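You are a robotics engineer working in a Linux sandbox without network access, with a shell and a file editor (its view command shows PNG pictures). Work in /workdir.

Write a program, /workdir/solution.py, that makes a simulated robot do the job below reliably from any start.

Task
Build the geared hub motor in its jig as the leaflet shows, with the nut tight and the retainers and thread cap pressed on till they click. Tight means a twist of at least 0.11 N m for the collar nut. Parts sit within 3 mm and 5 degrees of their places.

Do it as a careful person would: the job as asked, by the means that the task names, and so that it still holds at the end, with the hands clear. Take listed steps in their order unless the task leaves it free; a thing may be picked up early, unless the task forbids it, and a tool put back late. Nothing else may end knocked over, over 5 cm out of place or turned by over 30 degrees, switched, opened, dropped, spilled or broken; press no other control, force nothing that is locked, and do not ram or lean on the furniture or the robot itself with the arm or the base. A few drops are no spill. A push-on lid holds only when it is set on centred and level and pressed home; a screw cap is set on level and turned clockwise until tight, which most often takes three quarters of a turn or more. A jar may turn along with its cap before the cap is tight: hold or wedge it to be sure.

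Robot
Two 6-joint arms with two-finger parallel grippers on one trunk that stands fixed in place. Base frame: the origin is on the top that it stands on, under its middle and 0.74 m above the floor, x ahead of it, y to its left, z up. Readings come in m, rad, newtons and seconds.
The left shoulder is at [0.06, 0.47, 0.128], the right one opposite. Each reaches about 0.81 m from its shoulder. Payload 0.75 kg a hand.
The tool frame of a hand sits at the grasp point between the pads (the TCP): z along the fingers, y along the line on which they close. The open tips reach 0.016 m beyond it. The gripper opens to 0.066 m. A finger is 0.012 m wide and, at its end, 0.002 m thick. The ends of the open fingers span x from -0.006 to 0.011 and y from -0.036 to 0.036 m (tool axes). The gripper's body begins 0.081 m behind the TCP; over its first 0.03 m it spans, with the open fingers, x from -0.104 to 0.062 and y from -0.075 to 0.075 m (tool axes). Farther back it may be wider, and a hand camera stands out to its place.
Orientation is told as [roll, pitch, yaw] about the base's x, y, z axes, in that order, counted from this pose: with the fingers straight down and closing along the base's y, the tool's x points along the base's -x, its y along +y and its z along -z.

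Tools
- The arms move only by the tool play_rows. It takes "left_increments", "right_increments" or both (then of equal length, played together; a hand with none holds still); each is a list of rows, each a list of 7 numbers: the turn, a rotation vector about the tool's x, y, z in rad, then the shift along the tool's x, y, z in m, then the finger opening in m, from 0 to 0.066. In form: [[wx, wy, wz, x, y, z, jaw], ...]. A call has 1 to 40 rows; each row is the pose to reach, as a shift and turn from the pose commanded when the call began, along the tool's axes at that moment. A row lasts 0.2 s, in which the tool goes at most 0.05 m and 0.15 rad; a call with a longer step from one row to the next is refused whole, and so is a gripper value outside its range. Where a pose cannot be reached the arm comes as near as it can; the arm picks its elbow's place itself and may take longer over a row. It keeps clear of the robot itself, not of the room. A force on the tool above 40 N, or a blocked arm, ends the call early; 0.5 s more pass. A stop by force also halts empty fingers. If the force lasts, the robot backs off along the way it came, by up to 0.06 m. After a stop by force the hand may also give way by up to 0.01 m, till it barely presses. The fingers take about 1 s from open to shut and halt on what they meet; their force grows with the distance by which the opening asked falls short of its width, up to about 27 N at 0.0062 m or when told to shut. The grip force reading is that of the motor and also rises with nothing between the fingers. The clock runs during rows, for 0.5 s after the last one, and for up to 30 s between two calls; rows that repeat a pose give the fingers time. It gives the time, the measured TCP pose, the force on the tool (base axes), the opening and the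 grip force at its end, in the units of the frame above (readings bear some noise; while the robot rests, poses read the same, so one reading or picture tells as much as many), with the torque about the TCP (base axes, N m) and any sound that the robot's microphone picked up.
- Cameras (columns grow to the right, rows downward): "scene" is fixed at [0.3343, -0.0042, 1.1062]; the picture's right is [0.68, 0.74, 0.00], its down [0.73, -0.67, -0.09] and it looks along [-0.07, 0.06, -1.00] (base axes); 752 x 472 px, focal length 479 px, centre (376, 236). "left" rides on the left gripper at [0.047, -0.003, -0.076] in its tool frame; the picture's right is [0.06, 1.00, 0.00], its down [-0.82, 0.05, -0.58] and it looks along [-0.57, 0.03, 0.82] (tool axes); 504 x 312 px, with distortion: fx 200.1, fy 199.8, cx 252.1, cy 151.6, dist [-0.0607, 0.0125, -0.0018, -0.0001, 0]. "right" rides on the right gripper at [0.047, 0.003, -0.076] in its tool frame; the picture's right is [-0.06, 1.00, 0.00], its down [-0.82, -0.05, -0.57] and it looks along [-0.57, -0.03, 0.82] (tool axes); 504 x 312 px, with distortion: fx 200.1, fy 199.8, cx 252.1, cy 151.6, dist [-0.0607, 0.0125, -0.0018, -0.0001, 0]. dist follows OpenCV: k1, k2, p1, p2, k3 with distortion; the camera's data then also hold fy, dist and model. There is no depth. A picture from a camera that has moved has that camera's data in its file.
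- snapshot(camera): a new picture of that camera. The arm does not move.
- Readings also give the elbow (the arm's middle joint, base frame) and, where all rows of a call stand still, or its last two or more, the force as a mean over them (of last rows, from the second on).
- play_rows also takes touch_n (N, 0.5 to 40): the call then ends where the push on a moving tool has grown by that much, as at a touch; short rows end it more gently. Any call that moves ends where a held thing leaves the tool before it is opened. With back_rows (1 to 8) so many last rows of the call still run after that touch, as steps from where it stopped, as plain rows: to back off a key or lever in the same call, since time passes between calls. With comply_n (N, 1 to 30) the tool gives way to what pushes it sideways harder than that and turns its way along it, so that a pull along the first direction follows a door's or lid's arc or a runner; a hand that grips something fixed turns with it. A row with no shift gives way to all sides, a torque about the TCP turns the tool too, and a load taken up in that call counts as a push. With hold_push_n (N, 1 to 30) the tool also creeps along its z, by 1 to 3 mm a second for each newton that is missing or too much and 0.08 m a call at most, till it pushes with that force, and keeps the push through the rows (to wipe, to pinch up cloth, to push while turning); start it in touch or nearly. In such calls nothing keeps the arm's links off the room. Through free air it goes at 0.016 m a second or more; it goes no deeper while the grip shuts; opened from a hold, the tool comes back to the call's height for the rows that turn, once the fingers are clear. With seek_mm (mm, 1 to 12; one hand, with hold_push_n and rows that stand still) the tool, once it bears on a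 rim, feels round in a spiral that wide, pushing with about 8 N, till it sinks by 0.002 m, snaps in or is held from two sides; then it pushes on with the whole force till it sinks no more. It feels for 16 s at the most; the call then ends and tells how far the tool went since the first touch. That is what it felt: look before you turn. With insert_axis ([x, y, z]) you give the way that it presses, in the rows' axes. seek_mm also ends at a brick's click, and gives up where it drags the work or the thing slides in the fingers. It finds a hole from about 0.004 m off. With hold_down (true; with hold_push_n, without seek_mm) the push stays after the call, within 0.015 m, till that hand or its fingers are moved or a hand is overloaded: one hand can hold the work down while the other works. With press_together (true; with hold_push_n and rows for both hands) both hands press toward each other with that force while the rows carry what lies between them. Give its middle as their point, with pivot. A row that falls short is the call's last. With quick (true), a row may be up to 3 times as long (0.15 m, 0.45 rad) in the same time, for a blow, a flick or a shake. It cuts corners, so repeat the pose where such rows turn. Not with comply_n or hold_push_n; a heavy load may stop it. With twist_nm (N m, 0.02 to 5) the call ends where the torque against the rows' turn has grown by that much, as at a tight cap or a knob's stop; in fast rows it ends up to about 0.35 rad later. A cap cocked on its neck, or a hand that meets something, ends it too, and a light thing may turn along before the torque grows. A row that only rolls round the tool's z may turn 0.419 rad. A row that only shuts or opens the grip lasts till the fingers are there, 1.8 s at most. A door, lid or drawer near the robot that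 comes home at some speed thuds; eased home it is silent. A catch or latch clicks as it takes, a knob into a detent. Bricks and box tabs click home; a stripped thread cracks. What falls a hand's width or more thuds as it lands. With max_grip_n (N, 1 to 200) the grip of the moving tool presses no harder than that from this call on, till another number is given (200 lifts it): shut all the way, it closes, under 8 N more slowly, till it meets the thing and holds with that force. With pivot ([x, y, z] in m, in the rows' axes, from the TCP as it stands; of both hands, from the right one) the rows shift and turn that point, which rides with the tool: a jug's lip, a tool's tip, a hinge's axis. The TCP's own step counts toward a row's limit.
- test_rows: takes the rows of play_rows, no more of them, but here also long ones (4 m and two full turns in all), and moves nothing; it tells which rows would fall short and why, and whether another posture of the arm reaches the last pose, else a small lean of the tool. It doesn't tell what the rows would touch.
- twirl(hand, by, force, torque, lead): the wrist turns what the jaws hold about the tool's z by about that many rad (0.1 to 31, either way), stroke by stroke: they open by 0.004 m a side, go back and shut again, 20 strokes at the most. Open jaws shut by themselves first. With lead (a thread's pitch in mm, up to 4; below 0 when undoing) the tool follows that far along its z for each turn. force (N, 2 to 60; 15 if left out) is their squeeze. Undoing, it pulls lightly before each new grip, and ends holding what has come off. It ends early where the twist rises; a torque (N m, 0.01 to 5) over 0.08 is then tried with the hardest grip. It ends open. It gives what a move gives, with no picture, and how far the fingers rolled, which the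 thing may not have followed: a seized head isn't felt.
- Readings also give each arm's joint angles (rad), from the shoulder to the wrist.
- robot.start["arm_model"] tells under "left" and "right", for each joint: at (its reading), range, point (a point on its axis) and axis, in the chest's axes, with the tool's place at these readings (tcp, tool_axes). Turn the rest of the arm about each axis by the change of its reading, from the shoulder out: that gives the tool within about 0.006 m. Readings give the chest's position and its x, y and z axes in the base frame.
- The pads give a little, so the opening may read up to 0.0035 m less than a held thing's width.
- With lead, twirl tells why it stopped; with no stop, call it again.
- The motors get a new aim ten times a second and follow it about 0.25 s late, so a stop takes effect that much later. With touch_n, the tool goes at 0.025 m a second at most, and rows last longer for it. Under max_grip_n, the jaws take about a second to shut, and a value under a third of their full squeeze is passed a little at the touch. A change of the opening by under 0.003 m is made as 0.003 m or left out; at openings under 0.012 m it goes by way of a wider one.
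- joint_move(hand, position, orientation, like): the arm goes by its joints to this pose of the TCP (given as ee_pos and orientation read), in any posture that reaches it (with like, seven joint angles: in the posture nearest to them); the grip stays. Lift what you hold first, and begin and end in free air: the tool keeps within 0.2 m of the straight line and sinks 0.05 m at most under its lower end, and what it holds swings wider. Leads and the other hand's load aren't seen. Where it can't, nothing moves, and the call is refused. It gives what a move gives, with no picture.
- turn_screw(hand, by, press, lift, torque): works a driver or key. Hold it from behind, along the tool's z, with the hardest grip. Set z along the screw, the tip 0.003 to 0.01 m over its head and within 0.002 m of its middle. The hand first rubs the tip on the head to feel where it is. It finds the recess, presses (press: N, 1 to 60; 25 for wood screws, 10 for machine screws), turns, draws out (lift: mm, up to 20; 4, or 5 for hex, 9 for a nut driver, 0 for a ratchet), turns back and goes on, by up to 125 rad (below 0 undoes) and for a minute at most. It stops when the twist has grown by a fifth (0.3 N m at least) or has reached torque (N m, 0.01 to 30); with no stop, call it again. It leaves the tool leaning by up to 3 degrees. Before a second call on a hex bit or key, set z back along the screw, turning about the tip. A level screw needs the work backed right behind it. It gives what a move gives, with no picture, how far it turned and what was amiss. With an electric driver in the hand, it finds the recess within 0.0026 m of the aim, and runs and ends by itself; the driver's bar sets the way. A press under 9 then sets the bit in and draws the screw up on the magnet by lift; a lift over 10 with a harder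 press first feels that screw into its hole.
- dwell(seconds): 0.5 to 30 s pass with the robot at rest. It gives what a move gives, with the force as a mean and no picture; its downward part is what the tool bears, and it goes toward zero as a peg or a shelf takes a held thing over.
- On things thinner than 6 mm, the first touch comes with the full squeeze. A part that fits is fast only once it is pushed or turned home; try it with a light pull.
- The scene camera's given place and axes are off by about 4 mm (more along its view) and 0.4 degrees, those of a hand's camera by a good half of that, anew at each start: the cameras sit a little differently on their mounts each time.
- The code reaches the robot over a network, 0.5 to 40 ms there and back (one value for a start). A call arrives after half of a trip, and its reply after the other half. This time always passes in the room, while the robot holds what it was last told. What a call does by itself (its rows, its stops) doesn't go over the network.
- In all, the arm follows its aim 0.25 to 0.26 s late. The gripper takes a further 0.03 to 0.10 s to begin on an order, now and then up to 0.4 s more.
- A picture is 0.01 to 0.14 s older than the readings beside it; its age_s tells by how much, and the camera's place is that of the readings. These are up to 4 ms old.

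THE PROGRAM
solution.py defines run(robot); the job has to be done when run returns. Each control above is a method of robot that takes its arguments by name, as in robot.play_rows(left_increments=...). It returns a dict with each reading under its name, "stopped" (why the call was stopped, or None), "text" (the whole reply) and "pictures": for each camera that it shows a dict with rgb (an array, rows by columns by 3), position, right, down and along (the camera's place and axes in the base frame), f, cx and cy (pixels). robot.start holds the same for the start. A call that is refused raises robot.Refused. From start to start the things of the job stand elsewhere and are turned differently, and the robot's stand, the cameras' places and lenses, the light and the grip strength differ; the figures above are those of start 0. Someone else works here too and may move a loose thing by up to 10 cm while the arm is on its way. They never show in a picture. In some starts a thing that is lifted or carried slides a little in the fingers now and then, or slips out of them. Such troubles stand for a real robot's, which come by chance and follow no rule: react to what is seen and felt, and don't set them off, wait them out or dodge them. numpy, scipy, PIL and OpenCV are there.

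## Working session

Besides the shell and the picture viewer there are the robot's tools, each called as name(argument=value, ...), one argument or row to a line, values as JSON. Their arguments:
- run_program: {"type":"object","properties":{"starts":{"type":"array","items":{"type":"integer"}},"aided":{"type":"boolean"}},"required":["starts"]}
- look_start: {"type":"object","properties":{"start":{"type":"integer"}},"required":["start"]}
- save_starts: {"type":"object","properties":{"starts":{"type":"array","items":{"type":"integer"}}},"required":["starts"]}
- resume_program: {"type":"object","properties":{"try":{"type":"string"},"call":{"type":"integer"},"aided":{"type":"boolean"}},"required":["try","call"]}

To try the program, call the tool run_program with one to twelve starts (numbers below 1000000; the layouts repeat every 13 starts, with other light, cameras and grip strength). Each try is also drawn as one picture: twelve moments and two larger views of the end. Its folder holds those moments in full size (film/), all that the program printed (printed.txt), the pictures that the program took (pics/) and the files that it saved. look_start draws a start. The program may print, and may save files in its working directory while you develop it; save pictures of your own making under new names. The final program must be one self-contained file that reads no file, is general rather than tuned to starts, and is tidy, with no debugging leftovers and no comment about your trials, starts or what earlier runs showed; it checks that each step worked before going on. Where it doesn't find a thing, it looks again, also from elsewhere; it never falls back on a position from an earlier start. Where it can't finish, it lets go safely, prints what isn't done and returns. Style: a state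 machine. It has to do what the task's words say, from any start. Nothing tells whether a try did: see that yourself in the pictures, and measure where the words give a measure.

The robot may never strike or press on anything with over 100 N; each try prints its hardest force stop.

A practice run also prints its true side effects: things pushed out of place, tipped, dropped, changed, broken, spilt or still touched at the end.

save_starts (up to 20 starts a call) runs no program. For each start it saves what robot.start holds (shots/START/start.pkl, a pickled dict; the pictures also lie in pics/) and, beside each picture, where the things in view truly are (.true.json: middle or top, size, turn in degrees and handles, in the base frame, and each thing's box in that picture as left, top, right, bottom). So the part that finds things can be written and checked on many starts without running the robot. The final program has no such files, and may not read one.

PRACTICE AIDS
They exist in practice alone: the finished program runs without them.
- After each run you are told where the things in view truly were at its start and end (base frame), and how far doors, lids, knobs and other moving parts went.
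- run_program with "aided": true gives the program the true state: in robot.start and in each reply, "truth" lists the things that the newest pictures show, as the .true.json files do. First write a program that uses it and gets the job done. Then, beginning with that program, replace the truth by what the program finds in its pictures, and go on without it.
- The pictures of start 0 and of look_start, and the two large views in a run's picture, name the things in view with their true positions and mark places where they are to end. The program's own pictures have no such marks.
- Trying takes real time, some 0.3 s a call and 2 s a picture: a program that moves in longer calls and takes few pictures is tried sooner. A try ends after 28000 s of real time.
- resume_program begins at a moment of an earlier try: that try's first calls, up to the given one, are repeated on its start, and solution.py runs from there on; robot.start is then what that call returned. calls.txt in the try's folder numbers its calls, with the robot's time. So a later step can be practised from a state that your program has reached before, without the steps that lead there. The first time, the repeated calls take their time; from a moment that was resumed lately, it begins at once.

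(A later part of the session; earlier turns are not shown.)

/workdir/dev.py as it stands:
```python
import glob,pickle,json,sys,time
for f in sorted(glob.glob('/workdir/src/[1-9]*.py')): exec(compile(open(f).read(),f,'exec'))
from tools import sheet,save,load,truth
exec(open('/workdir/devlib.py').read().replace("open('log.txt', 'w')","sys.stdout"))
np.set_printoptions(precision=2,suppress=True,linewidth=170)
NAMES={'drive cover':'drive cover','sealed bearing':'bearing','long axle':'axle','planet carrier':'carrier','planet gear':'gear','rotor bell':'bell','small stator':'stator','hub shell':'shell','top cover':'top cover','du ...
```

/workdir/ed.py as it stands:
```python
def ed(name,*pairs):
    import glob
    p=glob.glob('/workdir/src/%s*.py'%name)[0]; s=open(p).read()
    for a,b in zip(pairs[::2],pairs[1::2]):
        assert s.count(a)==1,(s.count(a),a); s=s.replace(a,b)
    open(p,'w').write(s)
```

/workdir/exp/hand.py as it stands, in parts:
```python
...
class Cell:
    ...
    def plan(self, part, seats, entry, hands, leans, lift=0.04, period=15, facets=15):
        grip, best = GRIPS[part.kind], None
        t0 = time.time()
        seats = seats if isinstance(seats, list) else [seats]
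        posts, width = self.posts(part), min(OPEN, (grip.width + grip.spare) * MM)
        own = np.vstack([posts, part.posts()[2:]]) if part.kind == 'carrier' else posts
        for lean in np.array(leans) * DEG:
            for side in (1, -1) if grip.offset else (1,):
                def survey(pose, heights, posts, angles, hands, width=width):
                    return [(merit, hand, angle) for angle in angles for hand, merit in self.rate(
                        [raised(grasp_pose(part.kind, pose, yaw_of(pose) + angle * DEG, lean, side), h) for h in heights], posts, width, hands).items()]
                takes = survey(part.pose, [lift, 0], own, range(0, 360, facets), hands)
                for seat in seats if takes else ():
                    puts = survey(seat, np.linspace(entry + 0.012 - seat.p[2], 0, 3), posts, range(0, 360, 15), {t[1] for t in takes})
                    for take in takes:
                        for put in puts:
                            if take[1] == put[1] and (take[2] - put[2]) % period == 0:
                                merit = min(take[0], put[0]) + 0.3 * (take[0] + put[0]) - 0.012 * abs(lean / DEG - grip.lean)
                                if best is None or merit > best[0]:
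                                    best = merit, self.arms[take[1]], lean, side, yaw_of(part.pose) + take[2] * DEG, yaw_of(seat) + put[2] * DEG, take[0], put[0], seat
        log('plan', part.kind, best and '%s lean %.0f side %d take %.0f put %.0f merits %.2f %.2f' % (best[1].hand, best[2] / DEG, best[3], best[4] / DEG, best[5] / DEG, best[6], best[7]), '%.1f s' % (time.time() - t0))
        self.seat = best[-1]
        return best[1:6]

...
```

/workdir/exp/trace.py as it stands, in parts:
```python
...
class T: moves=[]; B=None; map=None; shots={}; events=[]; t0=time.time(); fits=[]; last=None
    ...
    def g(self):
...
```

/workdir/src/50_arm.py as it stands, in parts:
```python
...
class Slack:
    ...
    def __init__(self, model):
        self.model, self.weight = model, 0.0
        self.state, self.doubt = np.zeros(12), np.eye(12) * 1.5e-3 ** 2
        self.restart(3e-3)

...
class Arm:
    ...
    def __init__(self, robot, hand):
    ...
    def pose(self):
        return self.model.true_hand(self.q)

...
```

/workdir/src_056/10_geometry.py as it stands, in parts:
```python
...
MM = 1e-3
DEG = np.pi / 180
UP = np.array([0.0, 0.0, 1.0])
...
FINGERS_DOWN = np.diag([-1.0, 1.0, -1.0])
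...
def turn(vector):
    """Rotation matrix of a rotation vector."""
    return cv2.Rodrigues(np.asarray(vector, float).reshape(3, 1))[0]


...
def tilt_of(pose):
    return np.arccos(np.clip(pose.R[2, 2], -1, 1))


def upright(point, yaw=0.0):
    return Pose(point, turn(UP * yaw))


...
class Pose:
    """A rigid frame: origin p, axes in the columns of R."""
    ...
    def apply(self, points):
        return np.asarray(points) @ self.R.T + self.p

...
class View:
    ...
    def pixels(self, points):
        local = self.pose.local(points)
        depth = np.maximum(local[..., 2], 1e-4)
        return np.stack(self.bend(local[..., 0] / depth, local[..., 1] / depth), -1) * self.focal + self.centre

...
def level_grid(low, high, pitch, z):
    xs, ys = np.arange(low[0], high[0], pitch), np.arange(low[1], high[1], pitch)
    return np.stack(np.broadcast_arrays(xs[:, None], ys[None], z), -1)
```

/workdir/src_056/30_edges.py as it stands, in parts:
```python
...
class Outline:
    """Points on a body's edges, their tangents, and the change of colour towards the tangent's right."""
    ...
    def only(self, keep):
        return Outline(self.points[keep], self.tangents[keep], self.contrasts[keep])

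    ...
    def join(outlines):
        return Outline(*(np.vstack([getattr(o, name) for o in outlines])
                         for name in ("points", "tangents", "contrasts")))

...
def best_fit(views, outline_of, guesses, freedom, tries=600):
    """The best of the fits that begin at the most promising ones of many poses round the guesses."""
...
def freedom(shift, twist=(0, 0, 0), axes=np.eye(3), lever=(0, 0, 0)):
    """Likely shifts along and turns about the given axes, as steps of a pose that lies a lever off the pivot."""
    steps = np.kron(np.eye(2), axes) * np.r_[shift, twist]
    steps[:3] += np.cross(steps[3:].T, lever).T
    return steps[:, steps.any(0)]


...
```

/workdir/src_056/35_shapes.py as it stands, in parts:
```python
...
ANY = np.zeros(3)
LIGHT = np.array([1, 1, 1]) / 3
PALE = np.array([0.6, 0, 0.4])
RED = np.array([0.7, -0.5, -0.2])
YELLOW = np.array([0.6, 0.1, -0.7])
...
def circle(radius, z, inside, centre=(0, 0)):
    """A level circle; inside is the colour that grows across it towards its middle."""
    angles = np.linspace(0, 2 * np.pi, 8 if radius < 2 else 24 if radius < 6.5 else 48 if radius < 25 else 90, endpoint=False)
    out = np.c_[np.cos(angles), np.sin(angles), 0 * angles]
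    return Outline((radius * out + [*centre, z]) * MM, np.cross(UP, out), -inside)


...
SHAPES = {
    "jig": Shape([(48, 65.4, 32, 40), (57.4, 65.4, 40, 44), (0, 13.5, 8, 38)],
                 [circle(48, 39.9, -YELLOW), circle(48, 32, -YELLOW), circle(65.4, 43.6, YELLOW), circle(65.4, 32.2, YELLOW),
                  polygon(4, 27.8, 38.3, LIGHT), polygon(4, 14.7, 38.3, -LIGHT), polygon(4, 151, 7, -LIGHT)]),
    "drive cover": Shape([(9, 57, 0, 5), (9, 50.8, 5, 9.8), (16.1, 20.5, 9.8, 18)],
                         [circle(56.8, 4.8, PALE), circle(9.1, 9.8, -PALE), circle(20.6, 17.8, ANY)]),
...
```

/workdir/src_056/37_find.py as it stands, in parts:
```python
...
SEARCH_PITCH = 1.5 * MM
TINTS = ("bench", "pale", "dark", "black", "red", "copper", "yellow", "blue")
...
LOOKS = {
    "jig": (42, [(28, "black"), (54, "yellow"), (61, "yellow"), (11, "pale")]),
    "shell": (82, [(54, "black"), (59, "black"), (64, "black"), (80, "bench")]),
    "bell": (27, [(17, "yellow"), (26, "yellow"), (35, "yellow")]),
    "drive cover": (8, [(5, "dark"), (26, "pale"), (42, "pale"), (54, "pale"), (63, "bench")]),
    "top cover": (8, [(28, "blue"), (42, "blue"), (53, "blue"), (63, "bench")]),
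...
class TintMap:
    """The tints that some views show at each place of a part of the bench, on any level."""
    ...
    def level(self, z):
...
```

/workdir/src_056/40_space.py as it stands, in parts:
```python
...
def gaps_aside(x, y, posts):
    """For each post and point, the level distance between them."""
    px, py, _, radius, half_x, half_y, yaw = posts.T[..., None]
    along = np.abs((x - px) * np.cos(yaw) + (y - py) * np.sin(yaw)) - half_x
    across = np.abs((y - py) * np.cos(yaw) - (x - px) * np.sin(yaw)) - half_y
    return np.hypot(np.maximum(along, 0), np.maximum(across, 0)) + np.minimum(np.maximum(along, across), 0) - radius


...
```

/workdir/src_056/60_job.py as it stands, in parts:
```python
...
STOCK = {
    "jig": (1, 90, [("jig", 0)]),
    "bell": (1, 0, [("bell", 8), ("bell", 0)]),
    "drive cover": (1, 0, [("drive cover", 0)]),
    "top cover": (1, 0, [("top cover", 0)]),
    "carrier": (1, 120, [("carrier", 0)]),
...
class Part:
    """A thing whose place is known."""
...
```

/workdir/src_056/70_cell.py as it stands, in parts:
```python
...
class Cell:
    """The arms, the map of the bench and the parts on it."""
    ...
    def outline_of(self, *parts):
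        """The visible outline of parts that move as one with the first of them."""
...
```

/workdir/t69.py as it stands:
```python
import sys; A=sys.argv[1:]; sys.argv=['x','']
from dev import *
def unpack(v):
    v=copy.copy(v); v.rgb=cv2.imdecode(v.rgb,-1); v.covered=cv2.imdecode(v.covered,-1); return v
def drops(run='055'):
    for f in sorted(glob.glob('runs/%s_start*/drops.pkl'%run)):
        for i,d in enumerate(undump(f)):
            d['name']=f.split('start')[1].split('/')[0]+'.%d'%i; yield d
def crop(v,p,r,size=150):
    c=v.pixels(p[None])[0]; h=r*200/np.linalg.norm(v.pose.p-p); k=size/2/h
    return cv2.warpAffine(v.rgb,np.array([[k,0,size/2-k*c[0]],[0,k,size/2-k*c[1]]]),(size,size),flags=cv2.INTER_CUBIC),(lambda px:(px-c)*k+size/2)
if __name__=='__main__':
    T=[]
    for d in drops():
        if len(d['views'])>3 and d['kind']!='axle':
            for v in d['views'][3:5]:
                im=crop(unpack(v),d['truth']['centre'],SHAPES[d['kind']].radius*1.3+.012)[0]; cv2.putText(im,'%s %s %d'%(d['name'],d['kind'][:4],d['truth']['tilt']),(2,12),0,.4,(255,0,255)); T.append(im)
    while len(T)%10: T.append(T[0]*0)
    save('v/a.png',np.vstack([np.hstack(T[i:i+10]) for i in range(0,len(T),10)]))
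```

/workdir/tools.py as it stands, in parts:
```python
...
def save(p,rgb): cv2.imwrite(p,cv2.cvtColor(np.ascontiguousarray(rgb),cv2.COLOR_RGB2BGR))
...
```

```bash
cd /workdir && python - <<'E'
from ed import ed
ed('10','''    def bend(self, x, y):''','''    def shrunk(self, factor):
        view = copy.copy(self)
        view.rgb, view.covered = (cv2.resize(image, None, None, factor, factor, cv2.INTER_AREA) for image in (self.rgb, self.covered))
        view.focal, view.centre = self.focal * factor, (self.centre + 0.5) * factor - 0.5
        return view

    def bend(self, x, y):''')
ed('35','''    def __init__(self, tubes, edges, flanks=(), rims=()):
        self.tubes = np.array(tubes, float) * MM
        self.edges, self.flanks, self.rims = Outline.join(edges), flanks, rims
        self.radius, self.height = self.tubes[:, 1].max(), self.tubes[:, 3].max()
''','''    def __init__(self, tubes, edges, flanks=(), rims=(), underside=(), reversible=False):
        self.tubes = np.array(tubes, float) * MM
        self.edges, self.flanks, self.rims, self.reversible = Outline.join(edges), flanks, rims, reversible
        self.radius, self.height = self.tubes[:, 1].max(), self.tubes[:, 3].max()
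        mirrored = Outline(self.edges.points * [1, 1, -1] + UP * self.height, self.edges.tangents, self.edges.contrasts)
        self.underside = [mirrored] if reversible else underside
''','''        pieces = [self.edges] + [rim.only(((eye - rim.points) * rim.points)[:, :2].sum(1) < 0) for rim in self.rims]
''','''        level = Outline.join([self.edges, *(self.underside if tilt_of(pose) > 30 * DEG else []),
                              *(rim.only(((eye - rim.points) * rim.points)[:, :2].sum(1) * (eye - rim.points)[:, 2] < 0) for rim in self.rims)])
        pieces = [Outline(level.points, level.tangents * np.sign(eye - level.points)[:, 2:], level.contrasts)]
''','''circle(15.3, 9.8, PALE)]),''','''circle(15.3, 9.8, PALE)], reversible=True),''',
'''circle(17.4, 12, PALE)]),''','''circle(17.4, 12, PALE)], reversible=True),''',
'''[circle(6.9, 8.4, RED)]),''','''[circle(6.9, 8.4, RED)], [circle(4.5, 0, -LIGHT)]),''',
'''[circle(17.9, 7.8, -LIGHT)]),''','''[circle(17.9, 7.8, -LIGHT)], reversible=True),''',
'''[(10, 1, 12, YELLOW)]),''','''[(10, 1, 12, YELLOW)], reversible=True),''',
'''circle(7.1, 4.1, -LIGHT)]),''','''circle(7.1, 4.1, -LIGHT)], reversible=True),''',
'''circle(11.5, 1, ANY)]),''','''circle(11.5, 1, ANY)], underside=[circle(5.7, 0, -PALE)]),''',
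'''[circle(8.7, 13, YELLOW)]),''','''[circle(8.7, 13, YELLOW)], [circle(6, 0, -LIGHT)]),''')
E
cat > t70.py <<'E'
import sys; B=sys.argv[1:]
from t69 import *
def cell_of(d):
    C=Cell.__new__(Cell); C.parts,C.rests,C.fixed,C.phantoms=d['parts'],d['rests'],d['fixed'],[]; return C
def blobs(C,kind,tints,count=6):
    shape,posts=SHAPES[kind],C.posts(); tint=TINTS.index([n for _,n in LOOKS[kind][1] if n!='bench'][-1])
    grid=level_grid(tints.low,tints.high,SEARCH_PITCH,0); aside=gaps_aside(*grid.reshape(-1,3).T[:2],posts)
    least,most=min(shape.radius,shape.height/2),np.hypot(shape.radius,shape.height/2)
    zs=np.arange(least,0.2,0.005); S=[]
    for z in zs:
        gap=np.minimum(z,np.hypot(np.maximum(aside,0),np.maximum(z-posts[:,2:3],0)).min(0)).reshape(grid.shape[:2])
        share=tints.level(z/MM)[0][...,tint]; tints.levels.clear()
        inner,outer=(cv2.GaussianBlur(share,(0,0),k*shape.radius/SEARCH_PITCH) for k in (0.6,1.0))
        S.append((inner-outer)*((gap>least/2)&(gap<most)))
    S=np.array(S); pts=grid+zs[:,None,None,None]*UP; out=[]
    for _ in range(count):
        i=np.unravel_index(S.argmax(),S.shape); out.append((pts[i],S[i])); S[np.linalg.norm((pts-pts[i])*[1,1,.5],axis=-1)<1.2*shape.radius]=0
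    return out
if __name__=='__main__':
  for d in drops():
    if d['kind']=='axle' or not d['truth'] or len(d['views'])<4: continue
    C=cell_of(d); V=[unpack(v) for v in d['views'][:3]]; t0=time.time()
    b=blobs(C,d['kind'],TintMap(V,d['at'][:2]-.16,d['at'][:2]+.16)); e=[p-d['truth']['centre'] for p,_ in b]; k=int(np.argmin(np.linalg.norm(e,axis=1)))
    print(d['name'],d['kind'],d['truth']['tilt'],'rank',k,np.round(e[k]*1e3),np.round([s for _,s in b],2),'%.0fs'%(time.time()-t0))
E
python t70.py
```

```text
1.1 seal 129 rank 4 [-51.  26.  -7.] [0.3  0.28 0.27 0.26 0.24 0.24] 4s
1.3 bearing 56 rank 1 [122. -58. -11.] [0.16 0.14 0.13 0.12 0.09 0.09] 4s
1.7 washer 0 rank 0 [-0. -2.  4.] [0.25 0.23 0.23 0.2  0.15 0.12] 4s
1.8 gear 90 rank 2 [ -1. -80.  -7.] [0.27 0.25 0.24 0.22 0.21 0.21] 4s
1.10 stator 5 rank 0 [-9. 18. -7.] [0.18 0.1  0.09 0.08 0.07 0.05] 3s
1.11 bell 36 rank 0 [-0.  2.  8.] [0.26 0.17 0.13 0.08 0.07 0.07] 3s
10.0 bearing 67 rank 1 [112.  -1. -11.] [0.15 0.15 0.11 0.09 0.07 0.07] 4s
10.4 retainer 0 rank 4 [  6. -19.  35.] [0.33 0.32 0.16 0.15 0.15 0.15] 4s
10.10 carrier 159 rank 2 [-4.  8.  4.] [0.28 0.24 0.22 0.16 0.12 0.12] 3s
10.11 bell 180 rank 0 [-1. 25. -9.] [0.19 0.15 0.15 0.13 0.12 0.11] 3s
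4.0 retainer 90 rank 1 [ 3.  1. -2.] [0.33 0.33 0.33 0.2  0.2  0.19] 4s
4.4 gear 90 rank 2 [66. 49. 53.] [0.3  0.29 0.28 0.26 0.25 0.21] 4s
5.3 washer 22 rank 1 [-1. -2.  0.] [0.24 0.23 0.22 0.19 0.18 0.13] 4s
5.8 gear 22 rank 0 [-0.  2.  9.] [0.26 0.26 0.24 0.24 0.23 0.19] 4s
5.11 bell 36 rank 0 [ 2.  2. -2.] [0.27 0.16 0.11 0.1  0.09 0.08] 3s
6.0 retainer 0 rank 3 [  5. -17.  35.] [0.27 0.19 0.15 0.15 0.15 0.13] 4s
7.0 bearing 0 rank 5 [  -1. -110.   25.] [0.19 0.17 0.15 0.13 0.12 0.12] 4s
7.1 gear 0 rank 1 [  1. -10.   5.] [0.27 0.25 0.24 0.23 0.22 0.21] 4s
7.4 gear 90 rank 4 [ 26. -83. -22.] [0.3  0.26 0.26 0.24 0.24 0.21] 4s
7.9 spacer 90 rank 5 [99. 42. 42.] [0.2  0.2  0.2  0.2  0.19 0.19] 4s
7.11 carrier 17 rank 1 [-21.  -4.  24.] [0.26 0.22 0.22 0.14 0.14 0.12] 4s
7.12 bell 36 rank 0 [ 5.  2. -2.] [0.28 0.17 0.15 0.14 0.11 0.09] 3s
8.5 washer 0 rank 2 [-4. -0.  9.] [0.32 0.24 0.23 0.22 0.2  0.18] 4s
8.6 spacer 90 rank 5 [  82. -154.   42.] [0.2  0.2  0.2  0.2  0.19 0.19] 4s
8.12 bell 173 rank 0 [ -2. -16.  -5.] [0.22 0.2  0.11 0.11 0.1  0.1 ] 3s
```

```bash
cd /workdir && cat > t71.py <<'E'
import sys; B2=sys.argv[1:]
from t70 import *
def attitudes(most):
    return [turn(UP*az)@turn([0,t,0]) for t in np.arange(0,most+1,22.5)*DEG for az in np.linspace(0,2*np.pi,int(15*np.sin(t)+1.5),endpoint=False)]
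def fit_fallen(C,kind,middle,views,PX=10):
    shape=SHAPES[kind]; half=Pose(-UP*shape.height/2); outline=C.outline_of(Part(kind,Pose(middle)))
    guesses=[Pose(middle,R)@half for R in attitudes(90 if shape.reversible else 180 if shape.radius<.02 else 45)]
    size=200*shape.radius/np.linalg.norm(views[0].pose.p-middle)
    coarse=[v.shrunk(min(1,PX/size)) for v in views]
    rough=best_fit(coarse,outline,guesses,freedom(np.array([1,1,1.5])*(0.001+0.15*shape.radius),[7*DEG]*3),800)
    period=STOCK[kind][1]*DEG
    gs=[rough.pose@upright((0,0,0),y) for y in np.unique(np.arange(6)*period/6)]
    if not shape.reversible and shape.radius<.02: gs+=[g@Pose(UP*shape.height,FINGERS_DOWN) for g in gs]
    return best_fit(views,outline,gs,freedom([0.001+.03*shape.radius]*3,[5*DEG]*3),2000),rough
def show(v,C,kind,pose,txt,centre=None):
    sh=SHAPES[kind]; im,f=crop(v,pose.apply(UP*sh.height/2) if centre is None else centre,sh.radius*1.3+.008,130); o=C.outline_of(Part(kind,pose))(v,pose)
    for p in f(v.pixels(pose.apply(o.points))): cv2.circle(im,tuple(np.rint(p).astype(int).tolist()),0,(255,0,255))
    cv2.putText(im,txt,(2,10),0,.35,(0,255,255)); return im
def tile(T,n=12):
    while len(T)%n: T.append(T[0]*0)
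    save('v/a.png',np.vstack([np.hstack(T[i:i+n]) for i in range(0,len(T),n)]))
if __name__=='__main__':
  T=[]; rng=np.random.default_rng(1)
  for d in drops():
    if d['kind']=='axle' or not d['truth'] or len(d['views'])<4 or d['name'] in('1.1','10.4','7.0'): continue
    C=cell_of(d); V=[unpack(v) for v in d['views'][3:]]; t0=time.time(); sh=SHAPES[d['kind']]
    off=rng.normal(0,1,3)*[1,1,1.5]*(.001+.1*sh.radius)
    f,r=fit_fallen(C,d['kind'],d['truth']['centre']+off,V,*map(int,B2))
    print(d['name'],d['kind'],d['truth']['tilt'],'off',np.round(off*1e3),'s %.2f %.2f'%(r.support,f.support),'tilt %.0f'%(tilt_of(f.pose)/DEG),np.round((f.pose.apply(UP*sh.height/2)-d['truth']['centre'])*1e3,1),'%.0fs'%(time.time()-t0))
    T+=[show(v,C,d['kind'],f.pose,d['name']) for v in V]
  tile(T)
E
python t71.py
```

```text
1.3 bearing 56 off [1. 2. 1.] s 0.23 0.15 tilt 39 [ 2.6  2.7 -2.7] 2s
1.7 washer 0 off [-3.  2.  2.] s 0.93 0.69 tilt 1 [0.1 0.4 0.3] 2s
1.8 gear 90 off [-1.  2.  1.] s 0.29 0.23 tilt 51 [ 0.5 -1.3 -0.7] 2s
1.10 stator 5 off [1. 0. 4.] s 0.80 0.63 tilt 5 [-0.4  0.5 -0.7] 1s
1.11 bell 36 off [-4. -1. -4.] s 0.68 0.73 tilt 36 [-0.6 -0.2 -0.3] 1s
10.0 bearing 67 off [ 2.  0. -1.] s 0.66 0.56 tilt 67 [ 0.2  0.4 -0.1] 2s
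10.10 carrier 159 off [-4. -1.  0.] s 0.25 0.09 tilt 39 [-11.    5.3   4.2] 1s
10.11 bell 180 off [-2.  7.  8.] s 0.25 0.10 tilt 44 [ -2.3  -0.4 -20.6] 1s
4.0 retainer 90 off [-5. -3. -0.] s 0.85 0.85 tilt 86 [ 0.4  0.2 -0.4] 3s
4.4 gear 90 off [-1.  1.  1.] s 0.37 0.27 tilt 52 [ 1.4 -0.2 -0.4] 2s
5.3 washer 22 off [ 5. -3. -1.] s 0.74 0.56 tilt 21 [ 0.1  0.  -0.3] 2s
5.8 gear 22 off [6. 2. 3.] s 0.79 0.74 tilt 20 [ 0.2  0.3 -0.4] 2s
5.11 bell 36 off [-3. -9.  1.] s 0.66 0.61 tilt 36 [-0.5  0.1 -0.4] 1s
6.0 retainer 0 off [ 0. -2. -2.] s 0.68 0.68 tilt 10 [ 0.3 -0.2 -0.7] 3s
7.1 gear 0 off [-0. -3. -0.] s 0.82 0.71 tilt 1 [-0.6 -0.4  0.1] 2s
7.4 gear 90 off [ 0.  0. -2.] s 0.34 0.29 tilt 49 [ 0.8 -1.3 -1. ] 2s
7.9 spacer 90 off [1. 2. 1.] s 0.48 0.48 tilt 84 [-1.3  0.4 -0.6] 2s
7.11 carrier 17 off [-4.  4. -4.] s 0.41 0.58 tilt 17 [-0.5  0.6 -0. ] 1s
7.12 bell 36 off [ 5. -6.  8.] s 0.23 0.09 tilt 36 [0.5 1.2 4.3] 1s
8.5 washer 0 off [-0. -3. -1.] s 0.99 0.85 tilt 2 [ 0.5 -0.2 -0.4] 2s
8.6 spacer 90 off [ 0.  1. -3.] s 0.44 0.36 tilt 88 [-0.8 -0.4 -0.9] 2s
8.12 bell 173 off [-6.  1. -4.] s 0.29 0.09 tilt 44 [-33.1  -5.1  11.6] 1s
```

View /workdir/v/a.png

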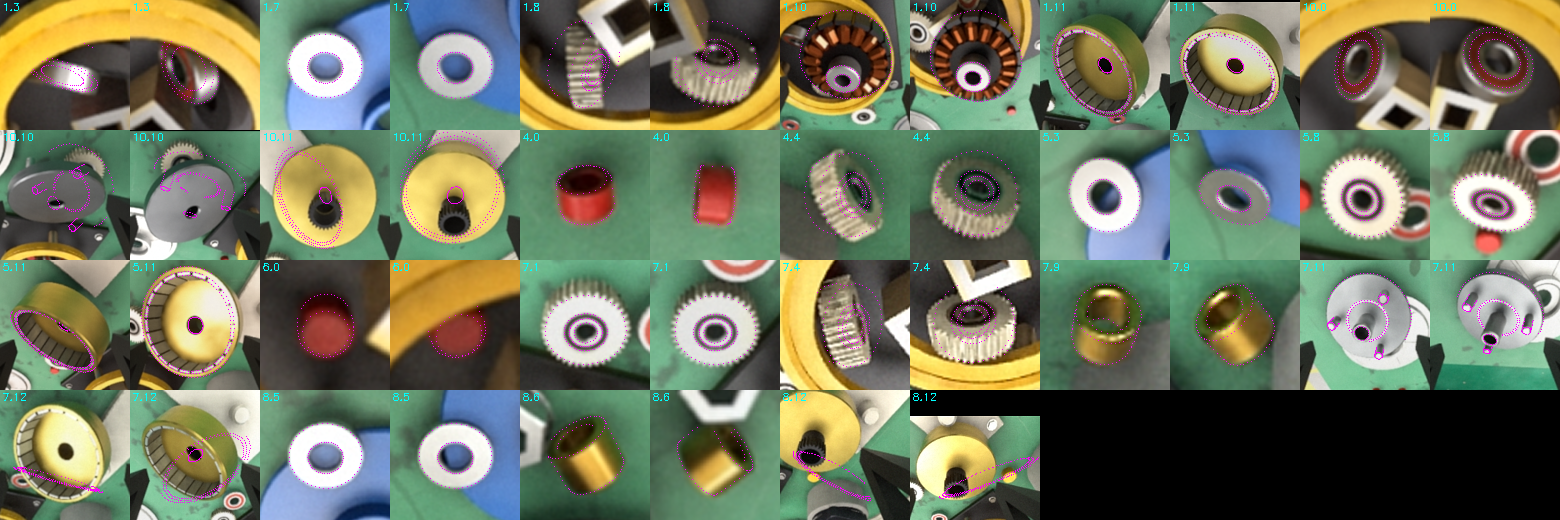

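```bash
cd /workdir && python - <<'E'
s=open('t71.py').read()
a=s.index("    rough=best_fit("); b=s.index("def show(")
s=s[:a]+'''    rough=sorted((best_fit(coarse,outline,[g],freedom(np.array([1,1,1.5])*(0.001+0.15*shape.radius),[8*DEG]*3),800) for g in guesses),key=lambda f:-f.merit)[:4]
    period=STOCK[kind][1]*DEG
    fits=[best_fit(views,outline,[r.pose@upright((0,0,0),y) for y in np.unique(np.arange(12)*period/12)],freedom([0.001+.03*shape.radius]*3,[5*DEG]*3),1000) for r in rough]
    return max(zip(fits,rough),key=lambda p:p[0].support+p[1].support)
'''+s[b:]
s=s.replace("coarse=[v.shrunk(min(1,PX/size)) for v in views]","coarse=[v.shrunk(min(1,PX/200/shape.radius*np.linalg.norm(v.pose.p-middle))) for v in views]")
s=s.replace("V=[unpack(v) for v in d['views'][3:]]","V=[unpack(v) for v in d['views'][3:]+d['views'][1:2]]").replace("for v in V]\n  tile","for v in V[:2]]\n  tile").replace("('1.1','10.4','7.0')","('1.1','10.4','7.0','10.10','10.11','8.12')")
open('t71.py','w').write(s)
E
python t71.py
```

```text
1.3 bearing 56 off [1. 2. 1.] s 0.56 0.35 tilt 111 [4.  6.7 1.3] 6s
1.7 washer 0 off [-3.  2.  2.] s 0.95 0.78 tilt 1 [0.2 0.2 0.3] 6s
1.8 gear 90 off [-1.  2.  1.] s 0.41 0.36 tilt 91 [ 0.7 -0.5  0.7] 8s
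1.10 stator 5 off [1. 0. 4.] s 0.82 0.66 tilt 5 [-0.4  0.4 -0.7] 3s
1.11 bell 36 off [-4. -1. -4.] s 0.67 0.70 tilt 36 [-0.6 -0.2 -0.4] 4s
10.0 bearing 67 off [ 2.  0. -1.] s 0.64 0.56 tilt 67 [ 0.3  0.4 -0. ] 5s
4.0 retainer 90 off [-1. -0.  0.] s 0.82 0.81 tilt 86 [ 0.4  0.2 -0.4] 11s
4.4 gear 90 off [-1.  3.  4.] s 0.54 0.57 tilt 89 [ 1.3 -2.1  2.8] 4s
5.3 washer 22 off [-7. -5. -1.] s 0.72 0.63 tilt 21 [ 0.1  0.  -0.3] 6s
5.8 gear 22 off [-1.  1.  1.] s 0.70 0.64 tilt 19 [ 0.2  0.  -0.3] 8s
5.11 bell 36 off [12. -6. -3.] s 0.65 0.54 tilt 36 [-0.5  0.1 -0.4] 3s
6.0 retainer 0 off [3. 1. 2.] s 0.71 0.71 tilt 7 [ 0.2 -0.3 -0.5] 10s
7.1 gear 0 off [-1. -4.  1.] s 0.78 0.74 tilt 0 [-0.6 -0.6  0.2] 7s
7.4 gear 90 off [ 0. -3. -3.] s 0.45 0.44 tilt 91 [-0.2  0.   0.2] 7s
7.9 spacer 90 off [-0. -2. -0.] s 0.49 0.52 tilt 96 [-1.1  0.4 -0.5] 6s
7.11 carrier 17 off [ 0.  0. -4.] s 0.55 0.49 tilt 18 [-0.3  0.6 -0.1] 6s
7.12 bell 36 off [3. 5. 3.] s 0.62 0.66 tilt 36 [ 0.1 -0.3 -0.3] 4s
8.5 washer 0 off [-2.  2. -2.] s 1.00 0.88 tilt 2 [ 0.5 -0.1 -0.3] 6s
8.6 spacer 90 off [ 2. -2.  3.] s 0.41 0.35 tilt 92 [-0.9 -0.4 -0.8] 5s
```

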